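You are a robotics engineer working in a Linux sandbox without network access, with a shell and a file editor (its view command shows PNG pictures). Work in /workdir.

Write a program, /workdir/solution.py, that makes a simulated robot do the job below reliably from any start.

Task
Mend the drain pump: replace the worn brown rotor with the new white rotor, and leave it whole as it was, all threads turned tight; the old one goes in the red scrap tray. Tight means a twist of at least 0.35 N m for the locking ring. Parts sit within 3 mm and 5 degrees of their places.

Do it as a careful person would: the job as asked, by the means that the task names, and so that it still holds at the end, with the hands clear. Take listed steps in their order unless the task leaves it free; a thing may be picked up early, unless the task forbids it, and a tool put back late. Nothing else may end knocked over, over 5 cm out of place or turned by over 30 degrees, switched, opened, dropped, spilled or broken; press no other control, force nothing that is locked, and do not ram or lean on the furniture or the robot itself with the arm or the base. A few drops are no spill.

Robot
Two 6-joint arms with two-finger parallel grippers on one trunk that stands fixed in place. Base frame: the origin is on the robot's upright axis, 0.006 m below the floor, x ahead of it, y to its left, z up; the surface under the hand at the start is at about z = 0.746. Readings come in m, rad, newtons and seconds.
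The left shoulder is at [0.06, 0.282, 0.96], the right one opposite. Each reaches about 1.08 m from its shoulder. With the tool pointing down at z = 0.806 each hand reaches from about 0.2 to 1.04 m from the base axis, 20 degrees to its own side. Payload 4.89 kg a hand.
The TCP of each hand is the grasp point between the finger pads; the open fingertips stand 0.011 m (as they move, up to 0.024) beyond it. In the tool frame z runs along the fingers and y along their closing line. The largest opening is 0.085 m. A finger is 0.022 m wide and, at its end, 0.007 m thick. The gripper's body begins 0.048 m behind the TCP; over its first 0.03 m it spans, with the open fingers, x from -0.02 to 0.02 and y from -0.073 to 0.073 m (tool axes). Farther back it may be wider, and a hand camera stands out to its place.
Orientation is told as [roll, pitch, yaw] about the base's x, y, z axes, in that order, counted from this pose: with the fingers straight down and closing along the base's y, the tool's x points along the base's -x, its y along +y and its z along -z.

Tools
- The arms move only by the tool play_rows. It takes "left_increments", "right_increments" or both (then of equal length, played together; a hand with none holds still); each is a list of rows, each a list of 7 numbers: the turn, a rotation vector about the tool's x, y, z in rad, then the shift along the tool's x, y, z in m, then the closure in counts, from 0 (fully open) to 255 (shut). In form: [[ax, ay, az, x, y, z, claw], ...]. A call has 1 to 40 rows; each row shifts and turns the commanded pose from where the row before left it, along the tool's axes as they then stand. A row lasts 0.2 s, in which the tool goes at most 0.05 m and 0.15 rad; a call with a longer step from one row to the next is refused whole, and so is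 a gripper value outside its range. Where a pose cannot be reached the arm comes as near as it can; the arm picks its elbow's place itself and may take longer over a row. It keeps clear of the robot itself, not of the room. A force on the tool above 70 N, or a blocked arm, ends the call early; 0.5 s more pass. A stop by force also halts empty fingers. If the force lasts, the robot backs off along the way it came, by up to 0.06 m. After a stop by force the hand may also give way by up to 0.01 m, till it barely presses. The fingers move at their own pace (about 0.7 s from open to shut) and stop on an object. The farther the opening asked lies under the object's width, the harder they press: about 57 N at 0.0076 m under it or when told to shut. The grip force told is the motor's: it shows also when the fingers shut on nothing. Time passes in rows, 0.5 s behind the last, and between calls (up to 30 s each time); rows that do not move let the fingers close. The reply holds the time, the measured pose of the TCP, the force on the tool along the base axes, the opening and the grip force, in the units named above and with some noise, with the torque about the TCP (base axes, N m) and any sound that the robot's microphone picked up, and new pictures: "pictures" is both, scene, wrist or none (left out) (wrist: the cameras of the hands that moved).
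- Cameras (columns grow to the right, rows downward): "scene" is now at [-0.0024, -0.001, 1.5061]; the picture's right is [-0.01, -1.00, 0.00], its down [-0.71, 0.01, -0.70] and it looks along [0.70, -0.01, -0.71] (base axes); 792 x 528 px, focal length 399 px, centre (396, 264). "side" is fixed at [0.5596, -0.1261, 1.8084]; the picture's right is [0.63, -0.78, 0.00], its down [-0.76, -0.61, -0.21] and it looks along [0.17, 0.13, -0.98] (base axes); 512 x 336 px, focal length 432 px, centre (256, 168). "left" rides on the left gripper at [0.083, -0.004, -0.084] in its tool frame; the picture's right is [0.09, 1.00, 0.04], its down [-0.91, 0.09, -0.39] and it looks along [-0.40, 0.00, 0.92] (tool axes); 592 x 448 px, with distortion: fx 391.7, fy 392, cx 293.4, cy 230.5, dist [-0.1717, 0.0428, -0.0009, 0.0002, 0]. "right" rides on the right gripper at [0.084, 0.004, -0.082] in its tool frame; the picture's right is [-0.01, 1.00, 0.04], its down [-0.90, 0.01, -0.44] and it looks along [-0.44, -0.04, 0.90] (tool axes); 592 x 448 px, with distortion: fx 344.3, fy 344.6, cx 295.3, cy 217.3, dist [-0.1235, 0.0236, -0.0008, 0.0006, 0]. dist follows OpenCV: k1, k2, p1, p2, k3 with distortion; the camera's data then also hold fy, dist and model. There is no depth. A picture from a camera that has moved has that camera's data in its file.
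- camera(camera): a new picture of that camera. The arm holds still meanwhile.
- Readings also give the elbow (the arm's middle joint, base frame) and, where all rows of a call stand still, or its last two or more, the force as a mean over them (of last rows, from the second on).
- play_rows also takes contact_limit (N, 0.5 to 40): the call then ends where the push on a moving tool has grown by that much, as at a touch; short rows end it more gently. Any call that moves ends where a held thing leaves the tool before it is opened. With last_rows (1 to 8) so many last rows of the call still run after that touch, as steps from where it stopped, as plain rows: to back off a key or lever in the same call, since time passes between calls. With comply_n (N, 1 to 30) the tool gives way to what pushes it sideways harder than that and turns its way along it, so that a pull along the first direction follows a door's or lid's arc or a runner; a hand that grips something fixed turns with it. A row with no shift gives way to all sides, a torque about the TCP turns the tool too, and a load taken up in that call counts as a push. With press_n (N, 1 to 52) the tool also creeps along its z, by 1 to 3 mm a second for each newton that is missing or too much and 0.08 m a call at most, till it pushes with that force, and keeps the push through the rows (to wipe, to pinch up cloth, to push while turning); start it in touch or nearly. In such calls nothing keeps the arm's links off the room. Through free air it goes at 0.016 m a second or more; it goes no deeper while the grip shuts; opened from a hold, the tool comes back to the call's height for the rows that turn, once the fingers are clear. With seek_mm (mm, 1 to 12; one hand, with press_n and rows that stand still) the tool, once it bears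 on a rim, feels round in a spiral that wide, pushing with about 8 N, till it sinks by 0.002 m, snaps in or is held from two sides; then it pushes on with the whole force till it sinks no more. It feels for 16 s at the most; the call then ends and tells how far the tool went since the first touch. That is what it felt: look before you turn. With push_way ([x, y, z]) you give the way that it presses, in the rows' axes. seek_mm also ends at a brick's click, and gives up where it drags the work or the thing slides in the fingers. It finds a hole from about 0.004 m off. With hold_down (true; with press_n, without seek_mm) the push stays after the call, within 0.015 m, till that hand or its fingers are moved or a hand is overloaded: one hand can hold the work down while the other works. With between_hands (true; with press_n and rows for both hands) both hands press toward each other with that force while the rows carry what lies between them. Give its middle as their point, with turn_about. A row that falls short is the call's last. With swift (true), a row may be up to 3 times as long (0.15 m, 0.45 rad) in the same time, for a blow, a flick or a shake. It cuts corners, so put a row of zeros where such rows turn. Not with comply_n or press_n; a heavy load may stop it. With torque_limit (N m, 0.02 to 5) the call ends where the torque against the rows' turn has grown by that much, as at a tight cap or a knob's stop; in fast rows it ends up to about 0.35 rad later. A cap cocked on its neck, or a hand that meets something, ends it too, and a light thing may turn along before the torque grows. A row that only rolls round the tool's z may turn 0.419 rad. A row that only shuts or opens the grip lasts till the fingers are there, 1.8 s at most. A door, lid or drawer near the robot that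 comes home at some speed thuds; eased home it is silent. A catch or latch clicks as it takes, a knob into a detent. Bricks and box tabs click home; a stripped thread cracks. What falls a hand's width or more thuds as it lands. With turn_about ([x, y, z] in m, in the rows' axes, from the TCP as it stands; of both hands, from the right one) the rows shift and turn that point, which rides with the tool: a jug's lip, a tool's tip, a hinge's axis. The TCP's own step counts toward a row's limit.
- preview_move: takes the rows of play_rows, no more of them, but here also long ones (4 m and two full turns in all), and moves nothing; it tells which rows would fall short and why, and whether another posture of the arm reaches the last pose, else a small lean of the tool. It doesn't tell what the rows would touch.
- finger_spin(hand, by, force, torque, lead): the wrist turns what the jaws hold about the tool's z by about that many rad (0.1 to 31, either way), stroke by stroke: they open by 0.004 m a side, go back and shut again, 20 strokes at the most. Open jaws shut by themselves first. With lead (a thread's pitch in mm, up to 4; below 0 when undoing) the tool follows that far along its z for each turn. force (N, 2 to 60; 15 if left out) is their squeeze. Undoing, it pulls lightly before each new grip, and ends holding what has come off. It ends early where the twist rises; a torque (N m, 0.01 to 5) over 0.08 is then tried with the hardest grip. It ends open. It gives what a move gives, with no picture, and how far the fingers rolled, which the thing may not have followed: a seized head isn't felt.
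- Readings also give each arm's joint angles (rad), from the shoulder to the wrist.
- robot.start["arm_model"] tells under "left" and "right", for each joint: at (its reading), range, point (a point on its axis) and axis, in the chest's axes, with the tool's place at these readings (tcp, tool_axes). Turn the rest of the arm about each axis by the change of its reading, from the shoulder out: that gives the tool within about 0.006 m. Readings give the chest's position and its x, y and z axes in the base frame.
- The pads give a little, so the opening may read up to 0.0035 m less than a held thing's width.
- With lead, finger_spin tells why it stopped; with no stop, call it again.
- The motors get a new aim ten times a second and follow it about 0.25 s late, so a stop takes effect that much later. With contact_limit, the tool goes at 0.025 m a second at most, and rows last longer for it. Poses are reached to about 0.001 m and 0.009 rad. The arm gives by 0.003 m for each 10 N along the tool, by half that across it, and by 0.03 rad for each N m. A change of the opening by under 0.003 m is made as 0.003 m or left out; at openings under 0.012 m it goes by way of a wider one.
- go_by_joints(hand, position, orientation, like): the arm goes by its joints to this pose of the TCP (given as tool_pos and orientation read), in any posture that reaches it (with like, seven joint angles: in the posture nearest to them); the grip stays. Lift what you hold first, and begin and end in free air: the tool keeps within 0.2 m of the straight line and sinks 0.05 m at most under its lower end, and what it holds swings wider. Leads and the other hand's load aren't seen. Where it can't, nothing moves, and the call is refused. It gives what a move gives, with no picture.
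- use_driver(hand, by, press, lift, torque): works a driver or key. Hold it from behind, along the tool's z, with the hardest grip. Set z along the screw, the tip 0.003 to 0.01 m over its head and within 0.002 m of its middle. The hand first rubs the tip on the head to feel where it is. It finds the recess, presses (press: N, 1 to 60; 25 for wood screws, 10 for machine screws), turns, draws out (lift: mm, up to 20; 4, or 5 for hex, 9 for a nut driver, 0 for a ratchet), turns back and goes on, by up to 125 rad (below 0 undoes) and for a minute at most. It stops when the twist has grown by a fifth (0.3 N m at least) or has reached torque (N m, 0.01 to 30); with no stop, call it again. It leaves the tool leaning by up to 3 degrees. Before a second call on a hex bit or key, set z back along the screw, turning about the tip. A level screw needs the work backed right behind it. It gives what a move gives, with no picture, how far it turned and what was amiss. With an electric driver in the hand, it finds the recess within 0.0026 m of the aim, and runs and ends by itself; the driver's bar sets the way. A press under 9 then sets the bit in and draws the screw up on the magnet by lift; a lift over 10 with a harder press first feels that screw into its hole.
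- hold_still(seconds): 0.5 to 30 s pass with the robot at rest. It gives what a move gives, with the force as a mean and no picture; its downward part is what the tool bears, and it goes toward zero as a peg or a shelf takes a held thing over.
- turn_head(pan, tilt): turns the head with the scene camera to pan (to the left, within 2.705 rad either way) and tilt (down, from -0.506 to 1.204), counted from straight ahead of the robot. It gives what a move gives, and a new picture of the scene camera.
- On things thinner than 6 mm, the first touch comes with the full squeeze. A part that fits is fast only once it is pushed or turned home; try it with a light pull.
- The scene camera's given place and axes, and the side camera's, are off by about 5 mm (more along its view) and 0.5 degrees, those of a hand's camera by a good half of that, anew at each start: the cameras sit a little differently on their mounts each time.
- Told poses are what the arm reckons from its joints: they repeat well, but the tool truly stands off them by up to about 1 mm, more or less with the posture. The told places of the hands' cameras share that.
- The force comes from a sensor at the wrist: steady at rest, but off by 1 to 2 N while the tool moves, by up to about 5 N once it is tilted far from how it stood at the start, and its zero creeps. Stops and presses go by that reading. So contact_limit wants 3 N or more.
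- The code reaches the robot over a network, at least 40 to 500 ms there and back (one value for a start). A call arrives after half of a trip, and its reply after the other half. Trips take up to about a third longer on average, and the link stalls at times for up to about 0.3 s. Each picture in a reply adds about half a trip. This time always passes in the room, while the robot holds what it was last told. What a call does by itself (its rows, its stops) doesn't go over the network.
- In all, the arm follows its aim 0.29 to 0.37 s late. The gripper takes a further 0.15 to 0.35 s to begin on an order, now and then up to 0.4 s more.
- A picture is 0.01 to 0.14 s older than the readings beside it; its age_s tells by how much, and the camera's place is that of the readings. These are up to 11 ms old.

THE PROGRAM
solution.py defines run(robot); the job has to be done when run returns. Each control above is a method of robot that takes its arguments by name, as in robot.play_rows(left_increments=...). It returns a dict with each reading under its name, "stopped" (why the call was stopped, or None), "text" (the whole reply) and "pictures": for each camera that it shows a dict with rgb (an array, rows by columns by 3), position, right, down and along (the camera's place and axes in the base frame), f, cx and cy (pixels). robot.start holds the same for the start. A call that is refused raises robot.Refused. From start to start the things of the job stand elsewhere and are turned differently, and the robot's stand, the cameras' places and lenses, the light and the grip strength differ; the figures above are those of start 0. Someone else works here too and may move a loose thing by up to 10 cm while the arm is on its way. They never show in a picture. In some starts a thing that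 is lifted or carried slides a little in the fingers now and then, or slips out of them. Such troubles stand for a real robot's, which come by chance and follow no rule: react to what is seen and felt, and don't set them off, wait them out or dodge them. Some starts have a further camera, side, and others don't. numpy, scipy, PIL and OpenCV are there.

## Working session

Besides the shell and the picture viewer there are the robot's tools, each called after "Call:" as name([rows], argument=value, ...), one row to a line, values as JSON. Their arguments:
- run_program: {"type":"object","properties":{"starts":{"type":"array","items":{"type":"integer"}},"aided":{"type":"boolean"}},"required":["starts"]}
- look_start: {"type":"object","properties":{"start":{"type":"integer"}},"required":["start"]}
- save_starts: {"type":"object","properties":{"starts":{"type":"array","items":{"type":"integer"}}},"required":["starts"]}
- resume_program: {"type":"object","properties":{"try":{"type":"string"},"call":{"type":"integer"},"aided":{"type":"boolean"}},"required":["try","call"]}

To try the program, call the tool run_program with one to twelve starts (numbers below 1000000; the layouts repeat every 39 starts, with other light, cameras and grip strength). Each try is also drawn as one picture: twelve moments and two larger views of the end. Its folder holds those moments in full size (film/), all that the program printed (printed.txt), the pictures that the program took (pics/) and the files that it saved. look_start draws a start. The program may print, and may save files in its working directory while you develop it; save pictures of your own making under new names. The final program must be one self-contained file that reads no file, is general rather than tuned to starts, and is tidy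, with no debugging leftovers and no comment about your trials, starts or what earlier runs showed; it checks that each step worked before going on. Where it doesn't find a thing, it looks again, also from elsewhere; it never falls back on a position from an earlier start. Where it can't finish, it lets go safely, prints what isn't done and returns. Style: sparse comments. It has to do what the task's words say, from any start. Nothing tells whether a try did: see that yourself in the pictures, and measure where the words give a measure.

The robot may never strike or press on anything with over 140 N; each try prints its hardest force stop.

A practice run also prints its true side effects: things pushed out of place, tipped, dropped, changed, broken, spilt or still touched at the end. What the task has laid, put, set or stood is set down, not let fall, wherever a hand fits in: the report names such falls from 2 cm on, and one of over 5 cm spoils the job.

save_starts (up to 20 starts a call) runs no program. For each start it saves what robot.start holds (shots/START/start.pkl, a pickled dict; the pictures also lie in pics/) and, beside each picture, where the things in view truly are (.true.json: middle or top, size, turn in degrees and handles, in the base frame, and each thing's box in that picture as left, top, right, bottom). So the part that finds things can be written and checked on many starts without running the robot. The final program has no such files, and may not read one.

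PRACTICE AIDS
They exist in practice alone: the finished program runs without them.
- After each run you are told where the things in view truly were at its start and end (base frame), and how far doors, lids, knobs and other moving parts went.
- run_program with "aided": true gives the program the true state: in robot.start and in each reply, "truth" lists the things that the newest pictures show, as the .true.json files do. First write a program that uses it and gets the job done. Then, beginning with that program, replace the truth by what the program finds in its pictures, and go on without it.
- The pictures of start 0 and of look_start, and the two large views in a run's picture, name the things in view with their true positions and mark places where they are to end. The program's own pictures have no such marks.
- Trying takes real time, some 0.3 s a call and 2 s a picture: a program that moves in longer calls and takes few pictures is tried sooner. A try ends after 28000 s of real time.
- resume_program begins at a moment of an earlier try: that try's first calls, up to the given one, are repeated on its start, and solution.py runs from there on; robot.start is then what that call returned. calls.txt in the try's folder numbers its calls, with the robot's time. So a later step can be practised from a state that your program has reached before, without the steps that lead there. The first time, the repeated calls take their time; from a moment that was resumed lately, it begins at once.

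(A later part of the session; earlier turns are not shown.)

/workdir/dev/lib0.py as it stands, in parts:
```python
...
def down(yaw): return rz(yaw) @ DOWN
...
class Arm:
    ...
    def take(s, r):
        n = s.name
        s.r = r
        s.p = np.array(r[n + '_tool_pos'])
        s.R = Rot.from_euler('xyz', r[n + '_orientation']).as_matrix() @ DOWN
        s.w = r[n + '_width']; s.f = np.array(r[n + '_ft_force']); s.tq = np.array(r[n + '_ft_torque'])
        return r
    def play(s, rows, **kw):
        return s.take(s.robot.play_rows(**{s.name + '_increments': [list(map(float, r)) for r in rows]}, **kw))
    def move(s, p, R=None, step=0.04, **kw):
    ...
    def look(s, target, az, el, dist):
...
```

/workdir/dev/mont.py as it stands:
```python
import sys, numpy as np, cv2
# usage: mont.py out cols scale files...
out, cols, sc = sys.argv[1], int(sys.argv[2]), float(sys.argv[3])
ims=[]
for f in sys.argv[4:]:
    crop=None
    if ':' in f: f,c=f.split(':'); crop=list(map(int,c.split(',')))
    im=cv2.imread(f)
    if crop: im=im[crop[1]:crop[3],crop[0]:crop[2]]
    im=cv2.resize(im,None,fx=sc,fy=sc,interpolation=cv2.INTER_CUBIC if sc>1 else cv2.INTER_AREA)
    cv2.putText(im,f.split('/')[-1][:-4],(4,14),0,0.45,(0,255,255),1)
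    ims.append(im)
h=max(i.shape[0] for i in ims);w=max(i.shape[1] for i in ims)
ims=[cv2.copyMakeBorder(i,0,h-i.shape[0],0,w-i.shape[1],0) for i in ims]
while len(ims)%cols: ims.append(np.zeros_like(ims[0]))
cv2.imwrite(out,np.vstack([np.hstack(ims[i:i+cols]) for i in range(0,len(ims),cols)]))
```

View /workdir/tmp/a.png

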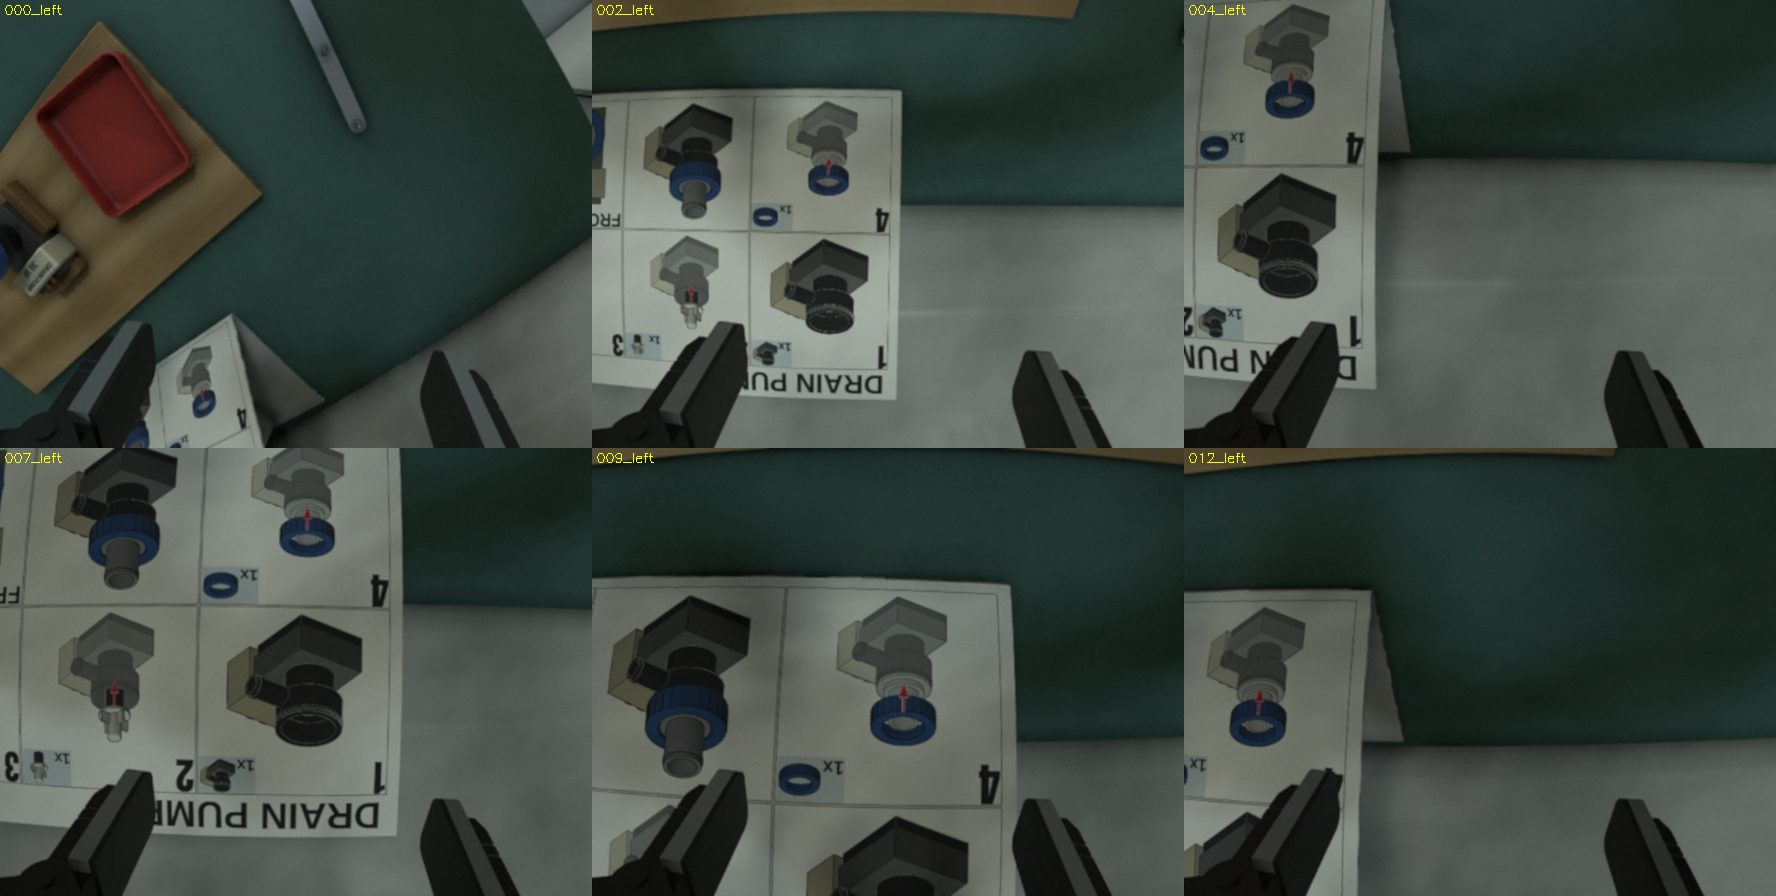

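View /workdir/tmp/b.png

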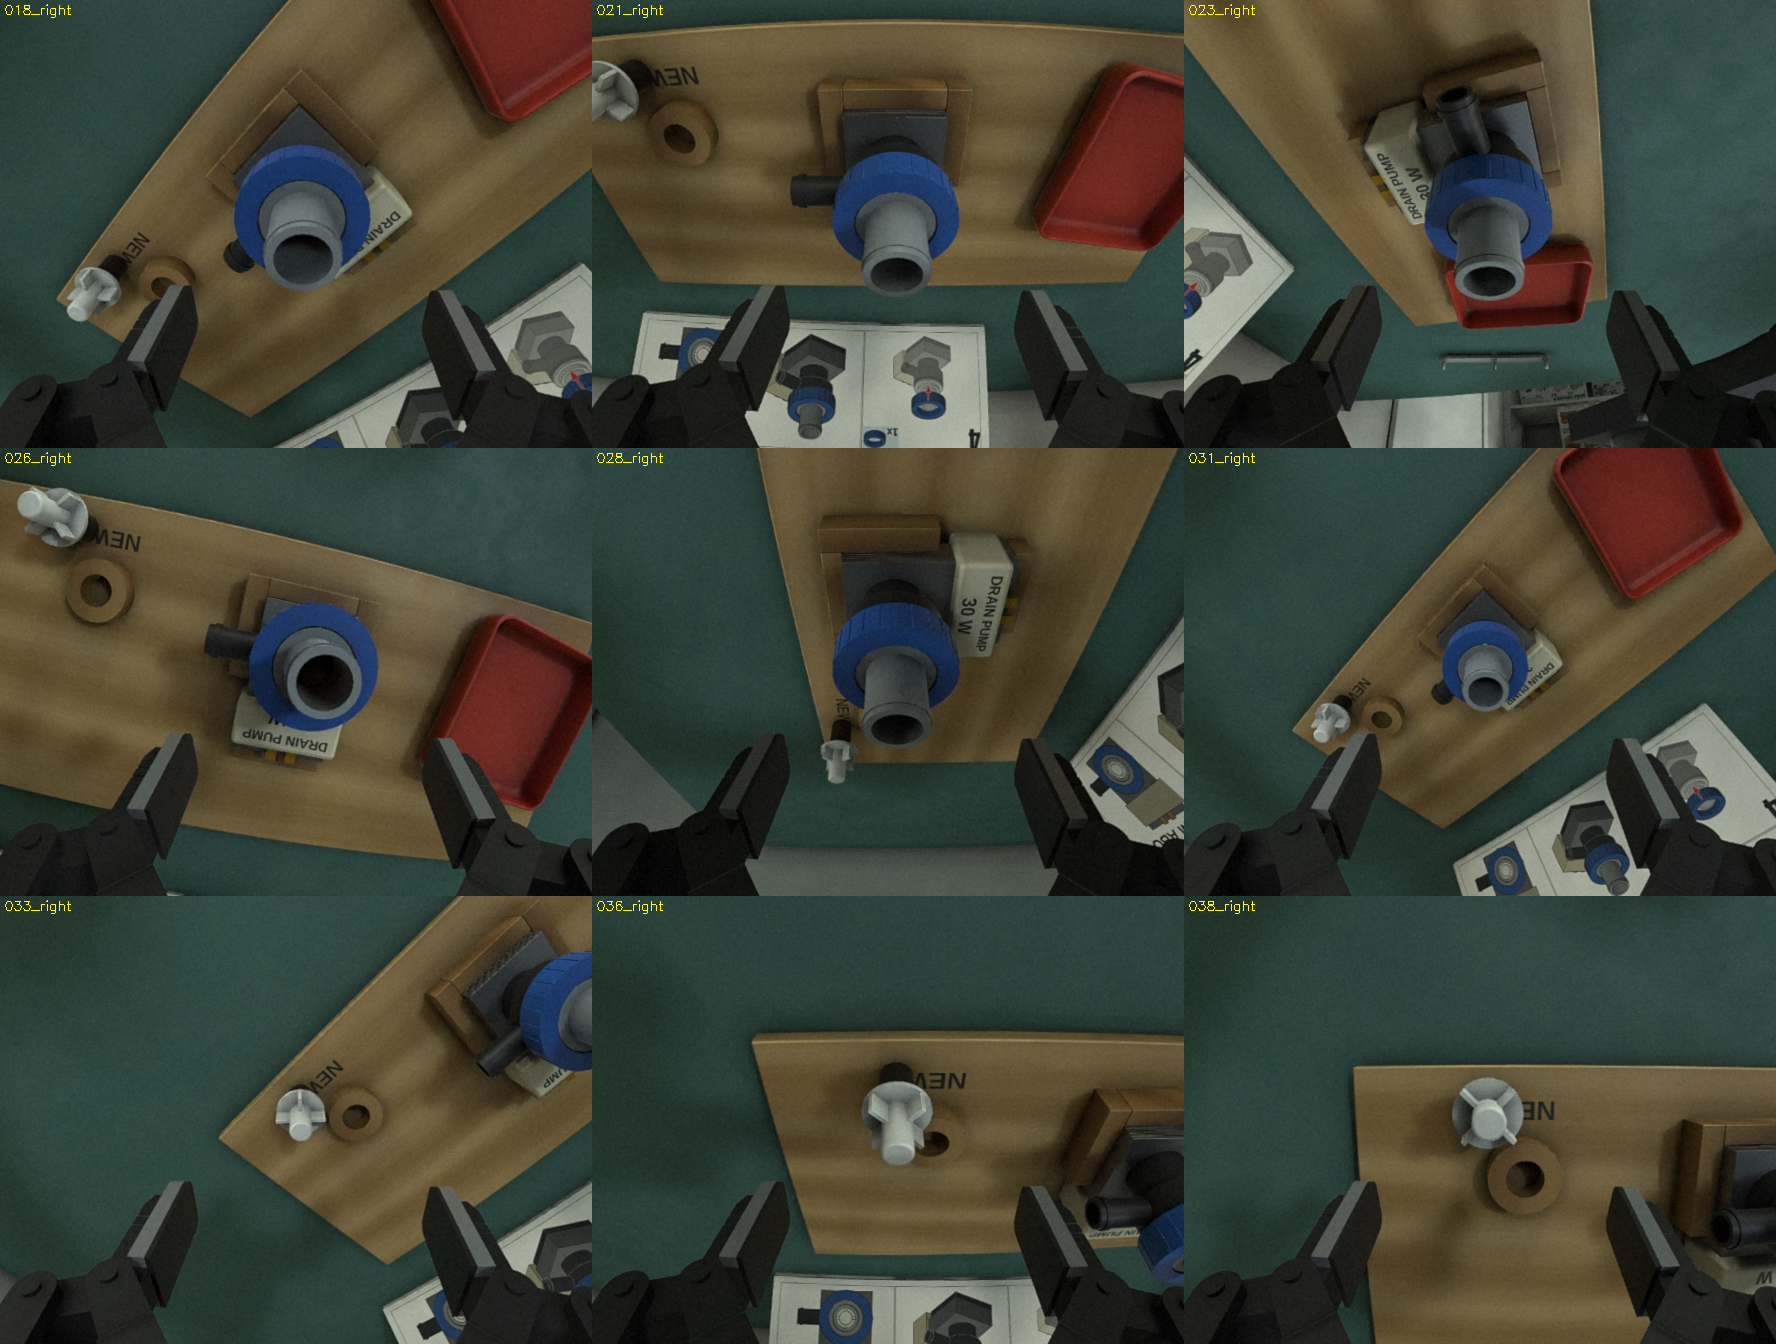

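```bash
cd /workdir; cat >> dev/lib0.py <<'E'
    def grip(s, claw):
        s.claw = claw
        r = s.play([[0]*6 + [claw]])
        print('grip', claw, s.w, r[s.name + '_gripper_force'], s.p, s.f, s.tq, r['t'])
        return r
    def show(s, r, tag=''):
        s.take(r)
        skip = ('left', 'chest', 'head') if s.name == 'right' else ('right', 'chest', 'head')
        print(tag, ' | '.join(l.replace(s.name + '_', '') for l in r['text'].split('\n') if not l.startswith(skip) and 'elbow' not in l))
        return r
def ext(w): return np.sqrt(0.0575**2 - (w / 2 - 0.0055)**2) - 0.033
E
cat dev/lib0.py > solution.py; cat >> solution.py <<'E'
def run(robot):
    A = Arm(robot, 'right')
    T = {t['name']: t for t in robot.start['truth'] if 'centre' in t}
    d = np.radians
    ring = T['locking ring']
    c = np.array(ring['centre'])
    for cl in (50, 100, 150, 200, 230, 255, 0):
        A.grip(cl)
        if cl in (150, 255): robot.camera(camera='right')
    A.move(c + [0, 0, 0.1], down(0))
    A.move([c[0], c[1], ring['foot_top_z'][0] + 0.001 + ext(0.06)], down(0), step=0.02)
    robot.camera(camera='right')
    A.grip(255)
    robot.camera(camera='right')
    for i in range(8):
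        r = A.show(robot.finger_spin(hand='right', by=-3.0, force=40, lead=-3), 'spin')
        print(list(r.keys()))
        if A.w < 0.064: break
    robot.camera(camera='right')
    A.show(A.move(A.p + [0, 0, 0.06], step=0.005, contact_limit=10))
    robot.camera(camera='right')
E
```

```text
(no output)
```

Call:
run_program(starts=[0], aided=true)

```text
start 0: the program ran to its end; ended at 202 s after 24 calls; force stops 0; side effects: pump ring is still touched; picture: runs/005_start0/film.png
truly, at the start (base frame, m): white rotor middle [0.845, -0.194, 0.791], turned 3.0 degrees; pump cover middle [0.759, -0.041, 0.858], turned -44.0 degrees; locking ring middle [0.759, -0.041, 0.842], turned -44.0 degrees; worn brown rotor middle [0.759, -0.041, 0.823], turned -44.0 degrees; red scrap tray top [0.64, 0.094, 0.763], turned 127.0 degrees; long silver link middle [0.543, 0.294, 0.759], turned -148.0 degrees; red scrap tray middle [0.64, 0.094, 0.772], turned 127.0 degrees; pump motor middle [0.781, -0.034, 0.8], turned -44.0 degrees
truly, at the end (base frame, m): white rotor middle [0.845, -0.194, 0.791], turned 3.0 degrees; pump cover middle [0.759, -0.041, 0.858], turned -43.0 degrees; locking ring middle [0.759, -0.041, 0.915], turned 70.0 degrees; worn brown rotor middle [0.759, -0.041, 0.823], turned -43.0 degrees; red scrap tray top [0.64, 0.094, 0.763], turned 127.0 degrees; pump motor middle [0.781, -0.034, 0.8], turned -43.0 degrees; pump work board middle [0.789, -0.01, 0.764], turned -44.0 degrees; red scrap tray middle [0.64, 0.094, 0.772], turned 127.0 degrees; long silver link middle [0.543, 0.294, 0.759], turned -148.0 degrees; drain pump leaflet middle [1.066, 0.132, 0.879], turned -46.0 degrees
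les: [0.337, 0.857, 0.0, 1.054, 1.885, 1.595, -2.11] | fingers rolled: -3.002 | strokes: 3
['stopped', 'text', 't', 'left_tool_pos', 'left_orientation', 'left_ft_force', 'left_mean force', 'left_ft_torque', 'left_width', 'left_gripper_force', 'left_joint angles', 'left_elbow', 'right_tool_pos', 'right_orientation', 'right_ft_force', 'right_mean force', 'right_ft_torque', 'right_width', 'right_gripper_force', 'right_joint angles', 'right_elbow', 'chest position', 'chest axes', 'head pan, tilt', 'fingers rolled', 'strokes', 'truth', 'pictures']
spin t: 180.8 | tool_pos: [0.7581, -0.0405, 0.8661] | orientation: [0.014, 0.028, 2.307] | ft_force: [0.8, 0.8, -0.4] | mean force: [0.45, 0.54, -0.44] | ft_torque: [-0.11, 0.1, 0.01] | width: 0.0769 | gripper_force: 0.0 | joint angles: [0.339, 0.841, 0.0, 1.082, 1.922, 1.602, -1.969] | fingers rolled: -3.002 | strokes: 3
['stopped', 'text', 't', 'left_tool_pos', 'left_orientation', 'left_ft_force', 'left_mean force', 'left_ft_torque', 'left_width', 'left_gripper_force', 'left_joint angles', 'left_elbow', 'right_tool_pos', 'right_orientation', 'right_ft_force', 'right_mean force', 'right_ft_torque', 'right_width', 'right_gripper_force', 'right_joint angles', 'right_elbow', 'chest position', 'chest axes', 'head pan, tilt', 'fingers rolled', 'strokes', 'truth', 'pictures']
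spin t: 197.9 | tool_pos: [0.758, -0.0412, 0.8736] | orientation: [0.026, 0.007, 3.012] | ft_force: [-0.1, 0.1, 0.2] | ft_torque: [0.0, -0.02, 0.01] | width: 0.0611 | gripper_force: 55.4 | joint angles: [0.337, 0.836, 0.0, 1.072, 1.902, 1.597, -2.676] | fingers rolled: -2.793 | strokes: 2 | stopped: it has come off its thread and is still held
['stopped', 'text', 't', 'left_tool_pos', 'left_orientation', 'left_ft_force', 'left_ft_torque', 'left_width', 'left_gripper_force', 'left_joint angles', 'left_elbow', 'right_tool_pos', 'right_orientation', 'right_ft_force', 'right_ft_torque', 'right_width', 'right_gripper_force', 'right_joint angles', 'right_elbow', 'chest position', 'chest axes', 'head pan, tilt', 'fingers rolled', 'strokes', 'truth', 'pictures']
move right [ 0.758  -0.0412  0.9336] err [-0.2  0.3  0.3] [0. 0. 0.] None [0.1 0.3 0.2]
 t: 201.7 | tool_pos: [0.7578, -0.0409, 0.9339] | orientation: [0.026, 0.007, 3.012] | ft_force: [0.1, 0.3, 0.2] | ft_torque: [-0.05, 0.01, 0.01] | width: 0.0611 | gripper_force: 55.5 | joint angles: [0.337, 0.789, 0.0, 0.995, 1.778, 1.597, -2.676] | right joints allow a turn about the tool's z of: [5.585, -0.349]
```

```bash
cd /workdir; grep -v "^\['" runs/005_start0/printed.txt | cut -c1-420; cat runs/005_start0/calls.txt | cut -c1-100 | tail -14; python3 dev/mont.py tmp/a.png 3 1 $(ls runs/005_start0/pics/*right.png | tail -6)
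```

```text
grip 50 0.0683 0.1 [ 0.6004 -0.3632  1.1103] [ 0.1 -0.1 -0.1] [ 0.01  0.02 -0.01] 1.2
grip 100 0.0525 0.1 [ 0.6004 -0.3632  1.1104] [ 0.1 -0.1  0. ] [0.02 0.02 0.  ] 2.7
grip 150 0.0353 0.0 [ 0.6004 -0.3632  1.1104] [0.1 0.1 0. ] [-0.02  0.01  0.  ] 4.2
grip 200 0.0185 0.0 [ 0.6004 -0.3632  1.1104] [0.2 0.2 0.1] [-0.03  0.03  0.  ] 6.1
grip 230 0.0089 0.0 [ 0.6004 -0.3632  1.1104] [ 0.  -0.1  0.1] [ 0.01 -0.01 -0.01] 7.6
grip 255 0.0 45.6 [ 0.6004 -0.3632  1.1104] [0.  0.  0.1] [0.   0.01 0.  ] 9.3
grip 0 0.0851 0.0 [ 0.6004 -0.3632  1.1104] [0.1 0.  0. ] [ 0.01  0.01 -0.02] 11.7
move right [ 0.759 -0.041  0.942] err [-0.3  0.1  0.1] [-0.11  0.11  0.  ] None [ 0.4 -0.1  0. ]
move right [ 0.759 -0.041  0.853] err [ 0.2  0.2 -0.4] [-0.11  0.11  0.  ] None [0.1 0.6 0.7]
grip 255 0.062 56.2 [ 0.7593 -0.0414  0.853 ] [0.7 0.3 0.8] [-0.14  0.04  0.03] 19.4
spin t: 43.4 | tool_pos: [0.7589, -0.0412, 0.8544] | orientation: [-0.004, -0.004, 0.908] | ft_force: [0.2, 0.1, 0.5] | mean force: [0.25, 0.1, 0.44] | ft_torque: [0.0, 0.01, 0.0] | width: 0.0759 | gripper_force: 0.1 | joint angles: [0.328, 0.846, 0.0, 1.105, 1.955, 1.571, -0.581] | fingers rolled: -3.002 | strokes: 3
spin t: 67.2 | tool_pos: [0.7587, -0.0414, 0.8561] | orientation: [-0.005, -0.009, 1.815] | ft_force: [-0.3, -0.1, 0.3] | mean force: [-0.41, -0.3, 0.29] | ft_torque: [0.02, -0.04, 0.01] | width: 0.0756 | gripper_force: 0.1 | joint angles: [0.325, 0.843, 0.0, 1.108, 1.957, 1.562, -1.491] | fingers rolled: -3.002 | strokes: 3
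spin t: 87.1 | tool_pos: [0.7592, -0.0416, 0.8578] | orientation: [0.008, -0.017, 2.726] | ft_force: [-0.4, 0.3, 0.3] | mean force: [-0.21, 0.42, 0.21] | ft_torque: [-0.04, -0.06, 0.0] | width: 0.0759 | gripper_force: 0.2 | joint angles: [0.325, 0.855, 0.0, 1.073, 1.911, 1.566, -2.402] | fingers rolled: -3.002 | strokes: 2
spin t: 118.1 | tool_pos: [0.7593, -0.0416, 0.8599] | orientation: [0.033, -0.007, 2.585] | ft_force: [-0.1, -0.3, -0.1] | mean force: [0.08, 0.12, -0.04] | ft_torque: [0.04, -0.02, 0.0] | width: 0.0769 | gripper_force: 0.0 | joint angles: [0.332, 0.862, 0.0, 1.052, 1.885, 1.587, -2.253] | fingers rolled: -3.002 | strokes: 3
spin t: 150.8 | tool_pos: [0.7581, -0.0402, 0.8629] | orientation: [0.035, 0.009, 2.447] | ft_force: [0.7, 0.3, 0.2] | mean force: [0.7, 0.65, 0.15] | ft_torque: [-0.03, 0.09, 0.02] | width: 0.0769 | gripper_force: 0.1 | joint angles: [0.337, 0.857, 0.0, 1.054, 1.885, 1.595, -2.11] | fingers rolled: -3.002 | strokes: 3
spin t: 180.8 | tool_pos: [0.7581, -0.0405, 0.8661] | orientation: [0.014, 0.028, 2.307] | ft_force: [0.8, 0.8, -0.4] | mean force: [0.45, 0.54, -0.44] | ft_torque: [-0.11, 0.1, 0.01] | width: 0.0769 | gripper_force: 0.0 | joint angles: [0.339, 0.841, 0.0, 1.082, 1.922, 1.602, -1.969] | fingers rolled: -3.002 | strokes: 3
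spin t: 197.9 | tool_pos: [0.758, -0.0412, 0.8736] | orientation: [0.026, 0.007, 3.012] | ft_force: [-0.1, 0.1, 0.2] | ft_torque: [0.0, -0.02, 0.01] | width: 0.0611 | gripper_force: 55.4 | joint angles: [0.337, 0.836, 0.0, 1.072, 1.902, 1.597, -2.676] | fingers rolled: -2.793 | strokes: 2 | stopped: it has come off its thread and is still held
move right [ 0.758  -0.0412  0.9336] err [-0.2  0.3  0.3] [0. 0. 0.] None [0.1 0.3 0.2]
 t: 201.7 | tool_pos: [0.7578, -0.0409, 0.9339] | orientation: [0.026, 0.007, 3.012] | ft_force: [0.1, 0.3, 0.2] | ft_torque: [-0.05, 0.01, 0.01] | width: 0.0611 | gripper_force: 55.5 | joint angles: [0.337, 0.789, 0.0, 0.995, 1.778, 1.597, -2.676] | right joints allow a turn about the tool's z of: [5.585, -0.349]
11 16.7 s play_rows
12 17.0 s camera
13 19.4 s play_rows
14 19.8 s camera
15 43.4 s finger_spin
16 67.2 s finger_spin
17 87.1 s finger_spin
18 118.1 s finger_spin
19 150.8 s finger_spin
20 180.8 s finger_spin
21 197.9 s finger_spin
22 198.2 s camera
23 201.7 s play_rows
24 201.9 s camera
```

View /workdir/tmp/a.png

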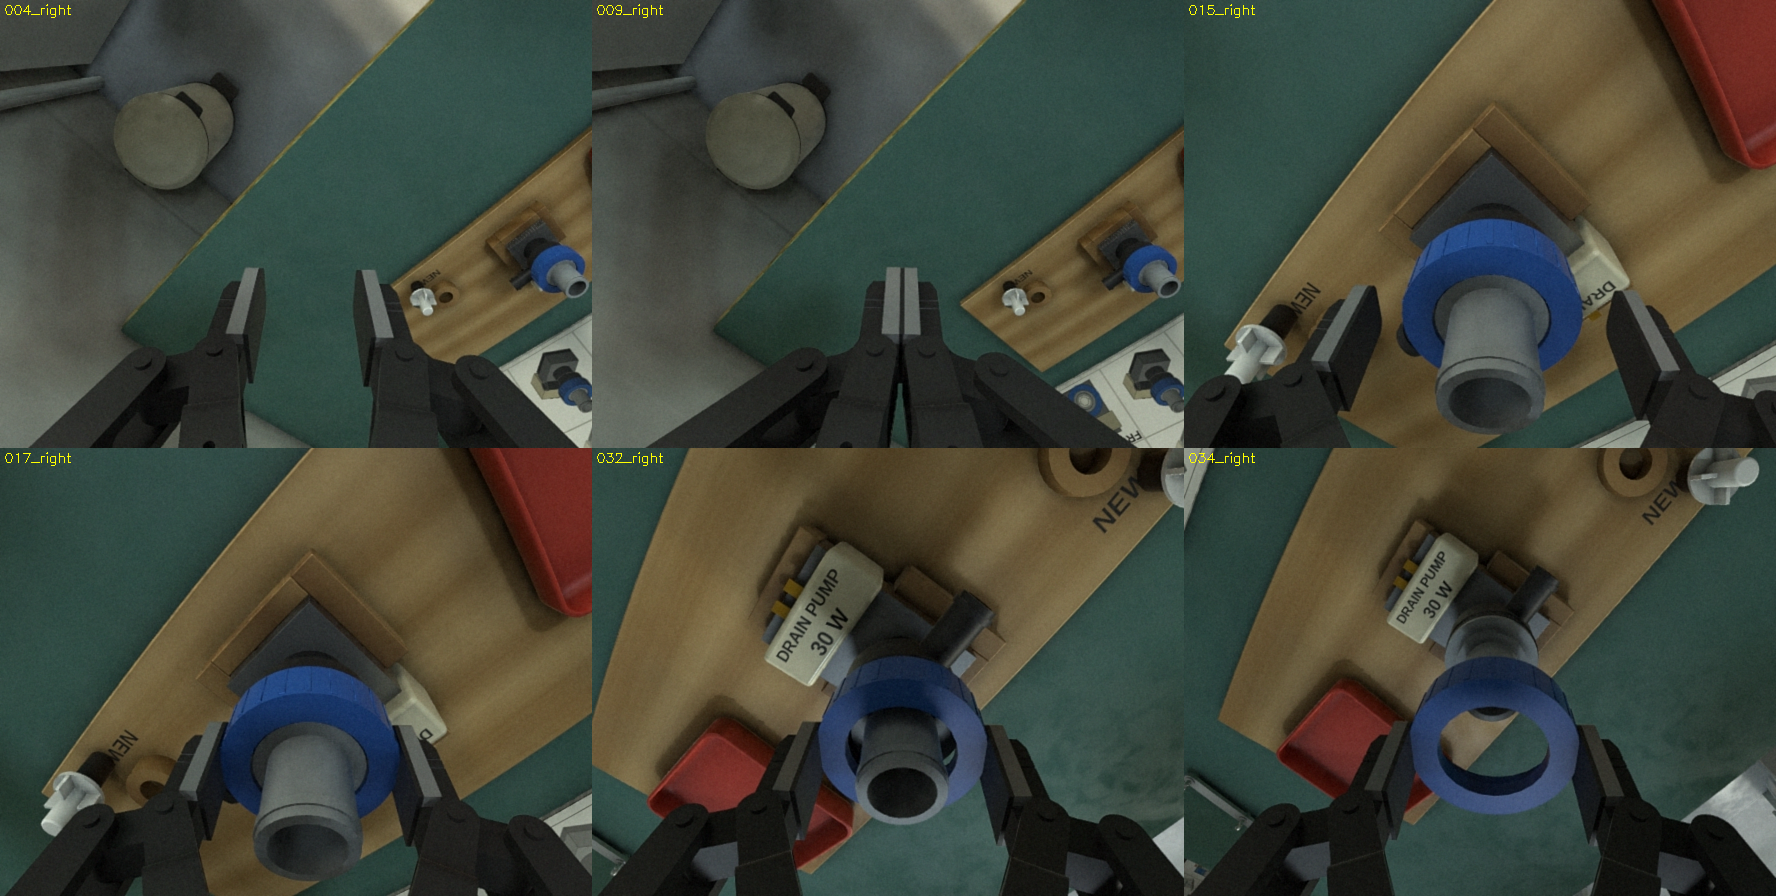

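View /workdir/runs/005_start0/film.png

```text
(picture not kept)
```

```bash
cd /workdir; cat >> dev/lib0.py <<'E'
def tru(robot, cam='right', names=('ring', 'cover', 'rotor', 'motor')):
    r = robot.camera(camera=cam)
    T = {t['name']: t for t in r['truth'] if 'centre' in t}
    print('   truth', [(n, t['centre'], t['yaw'], t['tilt']) for n, t in T.items() if any(k in n for k in names)])
    return T
def st(A, tag=''):
    r = A.play([[0]*6 + [A.claw]] * 3)
    print(tag, 't', r['t'], 'p', A.p, 'o', r[A.name + '_orientation'], 'F', r[A.name + '_mean force'], 'T', A.tq, 'w', A.w, 'j7', r[A.name + '_joint angles'][6], r['stopped'])
E
cat dev/lib0.py > solution.py; cat >> solution.py <<'E'
def run(robot):
    A = Arm(robot, 'right')
    T = {t['name']: t for t in robot.start['truth'] if 'centre' in t}
    d = np.radians
    ring = T['locking ring']
    c = np.array(ring['centre'])
    A.move(c + [0, 0, 0.07], down(0))
    for y in (2.8, 1.4, 0, -1.2, -2.4):
        A.move(c + [0, 0, 0.07], down(y)); robot.camera(camera='right')
    A.move([c[0], c[1], ring['foot_top_z'][0] + 0.001 + ext(0.06)], down(-2.4), step=0.02)
    st(A, 'open')
    for s in range(5):
        A.grip(255)
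        st(A, 'gripped')
        for i in range(4):
            a = -0.33
            r = A.play([[0, 0, a, 0, 0, a / 2 / np.pi * 0.002, 255]] * 4 + [[0]*6 + [255]] * 2)
            print('  turn', s, i, A.p, r['right_orientation'], r['right_mean force'], A.tq, A.w, r['stopped'], [l for l in r['text'].split('\n') if 'sound' in l or 'hear' in l])
        tru(robot, names=('ring', 'motor'))
        A.play([[0, 0, 0, 0, 0, -0.001, 255]] * 3, contact_limit=8)
        st(A, 'pulled')
        tru(robot, names=('ring', 'motor'))
        if A.f[2] > -1.5: break
        A.play([[0, 0, 0, 0, 0, 0.001, 255]] * 3)
        A.grip(10)
        A.play([[0, 0, 0.33, 0, 0, 0, 10]] * 16)
    A.move(A.p + [0, 0, 0.06], step=0.005, contact_limit=10)
    st(A, 'lifted')
    tru(robot)
E
```

```text
(no output)
```

Call:
run_program(starts=[0], aided=true)

```text
start 0: the program ran to its end; ended at 116 s after 65 calls; force stops 0; side effects: pump ring is still touched; picture: runs/006_start0/film.png
truly, at the start (base frame, m): white rotor middle [0.845, -0.194, 0.791], turned 3.0 degrees; pump cover middle [0.759, -0.041, 0.858], turned -44.0 degrees; locking ring middle [0.759, -0.041, 0.842], turned -44.0 degrees; worn brown rotor middle [0.759, -0.041, 0.823], turned -44.0 degrees; red scrap tray top [0.64, 0.094, 0.763], turned 127.0 degrees; long silver link middle [0.543, 0.294, 0.759], turned -148.0 degrees; red scrap tray middle [0.64, 0.094, 0.772], turned 127.0 degrees; pump motor middle [0.781, -0.034, 0.8], turned -44.0 degrees
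truly, at the end (base frame, m): white rotor middle [0.845, -0.194, 0.791], turned 3.0 degrees; pump cover middle [0.759, -0.041, 0.858], turned -43.0 degrees; locking ring middle [0.759, -0.041, 0.911], turned 87.0 degrees; worn brown rotor middle [0.759, -0.041, 0.823], turned -43.0 degrees; red scrap tray top [0.64, 0.094, 0.763], turned 127.0 degrees; pump motor middle [0.781, -0.034, 0.8], turned -43.0 degrees; pump work board middle [0.789, -0.01, 0.764], turned -44.0 degrees; red scrap tray middle [0.64, 0.094, 0.772], turned 127.0 degrees; long silver link middle [0.543, 0.294, 0.759], turned -148.0 degrees; drain pump leaflet middle [1.066, 0.132, 0.879], turned -46.0 degrees
.0409  0.8563] o [0.002, 0.0, -2.399] F [-0.22, 0.55, 0.39] T [-0.06 -0.05  0.  ] w 0.062 j7 2.728 None
  turn 2 0 [ 0.7588 -0.0411  0.8569] [0.002, 0.002, -1.079] [-0.03, 0.22, 0.11] [-0.03  0.03 -0.02] 0.062 None []
  turn 2 1 [ 0.7587 -0.0413  0.8574] [0.002, 0.0, 0.246] [0.64, 0.09, 0.56] [0.04 0.17 0.04] 0.062 None []
  turn 2 2 [ 0.7587 -0.0412  0.8579] [0.002, 0.004, 1.564] [0.86, -0.78, 0.83] [-0.06  0.25  0.01] 0.062 None []
  turn 2 3 [ 0.759  -0.0412  0.8583] [0.005, 0.0, 2.882] [0.97, 0.29, -0.07] [-0.1   0.06  0.  ] 0.062 None []
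   truth [('locking ring', [0.759, -0.041, 0.847], 144.0, 0), ('pump motor', [0.781, -0.034, 0.8], -43.0, 0)]
pulled t 86.9 p [ 0.7591 -0.0412  0.8583] o [0.007, 0.0, 2.882] F [0.41, 0.86, -6.26] T [-0.09  0.09  0.03] w 0.062 j7 -2.552 None
   truth [('locking ring', [0.759, -0.041, 0.847], 144.0, 0), ('pump motor', [0.781, -0.034, 0.8], -43.0, 0)]
grip 10 0.0815 0.0 [ 0.759  -0.0412  0.8583] [ 0.5  0.4 -0.8] [-0.05  0.06  0.  ] 90.4
grip 255 0.0607 55.8 [ 0.7591 -0.0409  0.8582] [-0.1  0.1  0.6] [-0.02 -0.02  0.  ] 96.9
gripped t 98.4 p [ 0.7591 -0.0409  0.8582] o [0.002, 0.0, -2.396] F [-0.05, 0.26, 0.63] T [-0.01 -0.03  0.01] w 0.0607 j7 2.724 None
  turn 3 0 [ 0.7584 -0.0407  0.8588] [0.0, 0.0, -1.075] [-0.67, 0.02, 0.57] [-0.02 -0.02  0.03] 0.0607 None []
  turn 3 1 [ 0.7585 -0.0414  0.8592] [0.0, 0.0, 0.244] [-3.52, -0.87, 2.48] [-0.07  0.17 -0.03] 0.0607 None []
  turn 3 2 [ 0.759  -0.0413  0.8594] [-0.002, 0.003, 1.562] [0.04, -1.39, -0.02] [-0.06 -0.01  0.  ] 0.0607 None []
  turn 3 3 [ 0.7591 -0.0409  0.8593] [0.0, 0.002, 2.881] [-0.03, -0.03, 0.03] [ 0.   -0.01  0.  ] 0.0607 None []
   truth [('locking ring', [0.759, -0.041, 0.848], 87.0, 0), ('pump motor', [0.781, -0.034, 0.8], -43.0, 0)]
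pulled t 110.2 p [ 0.7591 -0.0408  0.8624] o [0.0, 0.002, 2.881] F [-0.07, 0.09, -0.27] T [-0.01  0.   -0.01] w 0.0607 j7 -2.553 None
   truth [('locking ring', [0.759, -0.041, 0.851], 87.0, 0), ('pump motor', [0.781, -0.034, 0.8], -43.0, 0)]
move right [ 0.7591 -0.0408  0.9224] err [-0.1 -0.4 -0.2] [0. 0. 0.] None [ 0.2  0.  -0.2]
lifted t 115.7 p [ 0.7589 -0.0412  0.922 ] o [0.0, 0.002, 2.881] F [0.14, 0.26, -0.41] T [-0.02  0.01 -0.02] w 0.0607 j7 -2.553 None
   truth [('white rotor', [0.845, -0.194, 0.791], 3.0, 0), ('pump cover', [0.759, -0.041, 0.858], -43.0, 0), ('locking ring', [0.759, -0.041, 0.911], 87.0, 0), ('worn brown rotor', [0.759, -0.041, 0.823], -43.0, 0), ('pump motor', [0.781, -0.034, 0.8], -43.0, 0)]
```

```bash
cd /workdir; cat runs/006_start0/printed.txt | head -40
```

```text
move right [ 0.759 -0.041  0.912] err [-0.9  0.8 -0.4] [-0.17  0.11  0.  ] None [-0.3  0.2  0. ]
move right [ 0.759 -0.041  0.912] err [ 0. -1.  0.] [ 0.12 -0.17  0.29] None [-0.1  0.1  0.2]
move right [ 0.759 -0.041  0.912] err [ 0.2  0.3 -0.1] [ 0.   0.  -0.4] None [0.3 0.  0.1]
move right [ 0.759 -0.041  0.912] err [0.2 0.2 0.1] [-0.17  0.    0.  ] None [0.5 0.6 0. ]
move right [ 0.759 -0.041  0.912] err [0.4 0.3 0.2] [ 0.02 -0.05  0.06] None [-0.1  0.6  0.1]
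move right [ 0.759 -0.041  0.912] err [0.2 0.  0. ] [ 0.3   0.27 -0.11] None [ 0.1  0.5 -0.1]
move right [ 0.759 -0.041  0.853] err [0.3 0.5 0.3] [-0.21 -0.19  0.11] None [-0.1  0.3  0.8]
open t 24.5 p [ 0.7593 -0.0405  0.8533] o [0.005, 0.0, -2.398] F [-0.08, -0.02, 0.68] T [ 0.01 -0.01  0.  ] w 0.0851 j7 2.728 None
grip 255 0.062 55.9 [ 0.7595 -0.0408  0.8536] [ 0.  -0.2  3. ] [0.01 0.03 0.01] 26.8
gripped t 28.4 p [ 0.7595 -0.0408  0.8536] o [0.007, 0.0, -2.398] F [0.29, -0.26, 3.05] T [-0.02  0.04 -0.01] w 0.062 j7 2.728 None
  turn 0 0 [ 0.7586 -0.0408  0.8542] [0.005, 0.0, -1.077] [-1.12, -1.08, 2.98] [0.27 0.01 0.02] 0.062 None []
  turn 0 1 [ 0.7584 -0.0417  0.8547] [0.014, 0.002, 0.244] [-3.22, -3.74, 3.52] [ 0.44  0.24 -0.05] 0.062 None []
  turn 0 2 [ 0.7589 -0.0419  0.8552] [0.014, 0.007, 1.566] [-0.96, -1.6, 3.9] [-0.11  0.52 -0.03] 0.062 None []
  turn 0 3 [ 0.7593 -0.0418  0.8555] [0.016, 0.005, 2.88] [0.99, 0.45, 3.09] [-0.53  0.19 -0.03] 0.062 None []
   truth [('locking ring', [0.759, -0.042, 0.844], -101.0, 1), ('pump motor', [0.781, -0.034, 0.801], -43.0, 0)]
pulled t 40.4 p [ 0.7592 -0.0418  0.8556] o [0.017, 0.005, 2.878] F [1.16, -1.51, -3.61] T [-0.69  0.   -0.03] w 0.062 j7 -2.546 None
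   truth [('locking ring', [0.759, -0.042, 0.844], -101.0, 1), ('pump motor', [0.781, -0.034, 0.801], -43.0, 1)]
grip 10 0.0815 0.1 [ 0.759  -0.0407  0.8546] [-0.2  0.2  0. ] [-0.02 -0.03  0.  ] 43.8
grip 255 0.0611 55.5 [ 0.7592 -0.0408  0.8549] [0.1 0.1 0. ] [ 0.02  0.01 -0.02] 50.6
gripped t 52.0 p [ 0.7592 -0.0408  0.8549] o [0.009, 0.001, -2.397] F [0.1, 0.12, 0.13] T [ 0.01 -0.02 -0.01] w 0.0611 j7 2.726 None
  turn 1 0 [ 0.7584 -0.0407  0.8553] [0.007, 0.0, -1.077] [-1.16, -0.92, 0.26] [ 0.24 -0.03  0.04] 0.0611 None []
  turn 1 1 [ 0.7583 -0.0416  0.8559] [0.009, 0.0, 0.25] [-3.1, -2.47, 2.12] [ 0.4   0.24 -0.03] 0.0611 None []
  turn 1 2 [ 0.7589 -0.0415  0.8565] [0.008, 0.002, 1.566] [-1.0, -2.99, 2.7] [-0.04  0.38 -0.03] 0.0611 None []
  turn 1 3 [ 0.7595 -0.0412  0.8566] [0.012, 0.0, 2.89] [0.79, -2.11, 2.29] [-0.39  0.27 -0.02] 0.0611 None []
   truth [('locking ring', [0.759, -0.041, 0.845], -158.0, 0), ('pump motor', [0.781, -0.034, 0.801], -43.0, 0)]
pulled t 63.8 p [ 0.7591 -0.0413  0.8567] o [0.012, 0.002, 2.891] F [1.05, -2.29, -2.77] T [-0.31  0.1   0.02] w 0.0611 j7 -2.559 None
   truth [('locking ring', [0.759, -0.041, 0.846], -158.0, 0), ('pump motor', [0.781, -0.034, 0.801], -43.0, 0)]
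grip 10 0.0825 0.0 [ 0.7587 -0.0411  0.8562] [0.2 0.2 0. ] [-0.01  0.04  0.01] 67.2
grip 255 0.062 56.0 [ 0.759  -0.0409  0.8563] [-0.3  0.6  0.7] [-0.1  -0.06 -0.01] 73.5
gripped t 75.0 p [ 0.759  -0.0409  0.8563] o [0.002, 0.0, -2.399] F [-0.22, 0.55, 0.39] T [-0.06 -0.05  0.  ] w 0.062 j7 2.728 None
  turn 2 0 [ 0.7588 -0.0411  0.8569] [0.002, 0.002, -1.079] [-0.03, 0.22, 0.11] [-0.03  0.03 -0.02] 0.062 None []
  turn 2 1 [ 0.7587 -0.0413  0.8574] [0.002, 0.0, 0.246] [0.64, 0.09, 0.56] [0.04 0.17 0.04] 0.062 None []
  turn 2 2 [ 0.7587 -0.0412  0.8579] [0.002, 0.004, 1.564] [0.86, -0.78, 0.83] [-0.06  0.25  0.01] 0.062 None []
  turn 2 3 [ 0.759  -0.0412  0.8583] [0.005, 0.0, 2.882] [0.97, 0.29, -0.07] [-0.1   0.06  0.  ] 0.062 None []
   truth [('locking ring', [0.759, -0.041, 0.847], 144.0, 0), ('pump motor', [0.781, -0.034, 0.8], -43.0, 0)]
pulled t 86.9 p [ 0.7591 -0.0412  0.8583] o [0.007, 0.0, 2.882] F [0.41, 0.86, -6.26] T [-0.09  0.09  0.03] w 0.062 j7 -2.552 None
   truth [('locking ring', [0.759, -0.041, 0.847], 144.0, 0), ('pump motor', [0.781, -0.034, 0.8], -43.0, 0)]
grip 10 0.0815 0.0 [ 0.759  -0.0412  0.8583] [ 0.5  0.4 -0.8] [-0.05  0.06  0.  ] 90.4
grip 255 0.0607 55.8 [ 0.7591 -0.0409  0.8582] [-0.1  0.1  0.6] [-0.02 -0.02  0.  ] 96.9
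gripped t 98.4 p [ 0.7591 -0.0409  0.8582] o [0.002, 0.0, -2.396] F [-0.05, 0.26, 0.63] T [-0.01 -0.03  0.01] w 0.0607 j7 2.724 None
```

```bash
cd /workdir; cat dev/lib0.py > solution.py; cat >> solution.py <<'E'
def run(robot):
    st0 = robot.hold_still(seconds=0.5)
    robot.start.update({k: v for k, v in st0.items() if k != 'pictures'})
    robot.start['pictures'] = {}
    A = Arm(robot, 'right'); L = Arm(robot, 'left')
    A.claw = 255
    d = np.radians
    c = np.array([0.759, -0.041, 0])
    S = np.array([0.66, -0.08, 1.0])
    def views():
        A.move(S, down(d(-50)))
        robot.camera(camera='right')
        for el in (30, 0, -25):
            L.look(S + [0, 0, -0.03], d(-50), d(el), 0.19)
        tru(robot, 'left')
    def park(p, z):
        A.move([p[0], p[1], z + 0.015], down(0))
        A.show(A.move([p[0], p[1], z - 0.01], step=0.002, contact_limit=4))
        A.grip(A.claw - 255)
        A.move(A.p + [0, 0, 0.05])
        robot.camera(camera='right')
        A.move([A.p[0], A.p[1], 0.95])
    A.move(A.p + [0, 0, 0.03], down(1.0))
    views()
    park([0.62, -0.13], 0.746 + 0.02)
    A.move(c + [0, 0, 0.93], down(0)); robot.camera(camera='right')
    A.move(c + [0, 0, 0.882], down(0), step=0.01)
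    A.grip(255); st(A, 'cover'); robot.camera(camera='right')
    for i in range(3):
        A.play([[0, 0, 0, 0, 0, -0.002, 255]] * 1); st(A, 'lift')
    A.move(c + [0, 0, 0.96]); 
    views()
    park([0.54, -0.06], 0.746 + 0.047)
    A.move(c + [0, 0, 0.92], down(0)); robot.camera(camera='right')
    A.grip(150)
    A.move(c + [0, 0, 0.854 - 0.011 + 0.024], down(0), step=0.01)
    A.grip(255); st(A, 'rotor'); robot.camera(camera='right')
    for i in range(8):
        A.play([[0, 0, 0, 0, 0, -0.003, 255]] * 1); st(A, 'lift')
    A.move(c + [0, 0, 0.98]); 
    views()
    park([0.64, 0.094], 0.763 + 0.075)
    A.move(c + [0, 0, 0.92], down(0)); robot.camera(camera='right')
    A.look(c + [0, 0, 0.83], 0, d(80), 0.19)
    A.look(c + [0, 0, 0.83], d(46), d(45), 0.18)
    tru(robot)
E
```

```text
(no output)
```

Call:
resume_program(try="006_start0", call=64, aided=true)

```text
start 0: the program ran to its end; ended at 239 s after 93 calls; force stops 2, the hardest at 106 N; side effects: pump worn was dropped, not set down; picture: runs/007_start0/film.png
truly, at the start (base frame, m): white rotor middle [0.845, -0.194, 0.791], turned 3.0 degrees; pump cover middle [0.759, -0.041, 0.858], turned -44.0 degrees; locking ring middle [0.759, -0.041, 0.842], turned -44.0 degrees; worn brown rotor middle [0.759, -0.041, 0.823], turned -44.0 degrees; red scrap tray top [0.64, 0.094, 0.763], turned 127.0 degrees; long silver link middle [0.543, 0.294, 0.759], turned -148.0 degrees; red scrap tray middle [0.64, 0.094, 0.772], turned 127.0 degrees; pump motor middle [0.781, -0.034, 0.8], turned -44.0 degrees
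truly, at the end (base frame, m): white rotor middle [0.845, -0.194, 0.791], turned 3.0 degrees; pump cover middle [0.554, -0.05, 0.77], turned -53.0 degrees; locking ring middle [0.621, -0.13, 0.756], turned -79.0 degrees; worn brown rotor middle [0.63, 0.101, 0.78], turned 163.0 degrees; red scrap tray top [0.64, 0.094, 0.763], turned 127.0 degrees; pump motor middle [0.781, -0.034, 0.8], turned -43.0 degrees; pump work board middle [0.789, -0.01, 0.764], turned -44.0 degrees; red scrap tray middle [0.64, 0.094, 0.772], turned 127.0 degrees; long silver link middle [0.543, 0.294, 0.759], turned -148.0 degrees; drain pump leaflet middle [1.066, 0.132, 0.879], turned -46.0 degrees
9] None [ 0.6  0.2 -0.4]
move left [ 0.6295 -0.0431  1.0483] err [-22.    1.2 -26.4] [ 0.18 -3.25 -2.55] None [-16.3  24.5 -15.8]
move left [ 0.6085 -0.0181  1.0139] err [ 4.5 -5.2  6.8] [ 3.54  2.14 -0.23] None [-1.8  1.8  2.8]
move left [ 0.6014 -0.0096  0.9757] err [ 0.1 -0.8 -1. ] [-0.05  0.02  0.01] None [-3.4  2.9  4.4]
   truth [('white rotor', [0.845, -0.194, 0.791], 3.0, 0), ('pump cover', [0.554, -0.05, 0.77], -53.0, 0), ('locking ring', [0.621, -0.13, 0.756], -79.0, 0), ('worn brown rotor', [0.66, -0.079, 0.956], -93.0, 0), ('pump motor', [0.781, -0.034, 0.8], -43.0, 0)]
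move right [0.64  0.094 0.853] err [ 13.8 -49.4  51.2] [ 3.72  2.51 -9.48] stopped in row 7 (left hand): the force on the tool passed its limit at 106 N (the readings are from after the stop) (hand on the other arm); the commanded pose is now the measured one [ 2.6 -5.1  4.5]
move right [0.64  0.094 0.828] err [ 14.7 -48.8  72.9] [-0.28  0.05 -0.27] stopped in row 4 (right hand): the force on the tool changed by as much as was asked (hand on the other arm); the commanded pose now lies on the row's line, as far along as the tool got [ 0.9 -0.9 -1.3]
 t: 227.0 | tool_pos: [0.6547, 0.0452, 0.9009] | orientation: [0.056, 0.049, -0.169] | ft_force: [0.9, -0.9, -1.3] | ft_torque: [0.08, 0.03, 0.0] | width: 0.0149 | gripper_force: 57.1 | joint angles: [0.461, 0.705, 0.0, 1.232, 1.93, 1.497, 0.632] | right joints allow a turn about the tool's z of: [2.269, -3.665] | stops so far: 2, the hardest at 106 N | stopped in row 4 (right hand): the force on the tool changed by as much as was asked (hand on the other arm); the commanded pose now lies on the row's line, as far along as the tool got
grip 0 0.0848 0.0 [0.6548 0.0451 0.9009] [ 0.3 -0.3 -0.2] [ 0.05  0.02 -0.01] 228.9
move right [0.6548 0.0451 0.9509] err [-0.4 -0.2  0.8] [0. 0. 0.] None [0.5 0.5 0.1]
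move right [0.6544 0.0449 0.95  ] err [-0.3  0.3 -0.9] [0. 0. 0.] None [ 0.1 -0.2  0. ]
move right [ 0.759 -0.041  0.92 ] err [-0.5 -0.3  1.6] [ 0.34 -0.   -0.23] None [-0.3  0.6  0.1]
move right [ 0.7832 -0.0409  0.9153] err [ 0.5  0.1 -0.2] [-0.31 -0.23  0.05] None [-0.5 -0.6  0. ]
move right [ 0.7436 -0.0568  0.9067] err [-0.4 -0.3 -0.3] [-0.19 -0.05  0.01] None [ 0.1 -0.2  0.3]
   truth [('white rotor', [0.845, -0.194, 0.791], 3.0, 0), ('pump cover', [0.554, -0.05, 0.77], -53.0, 0), ('locking ring', [0.621, -0.13, 0.756], -79.0, 0), ('worn brown rotor', [0.63, 0.101, 0.78], 163.0, 76), ('pump motor', [0.781, -0.034, 0.8], -43.0, 0)]
```

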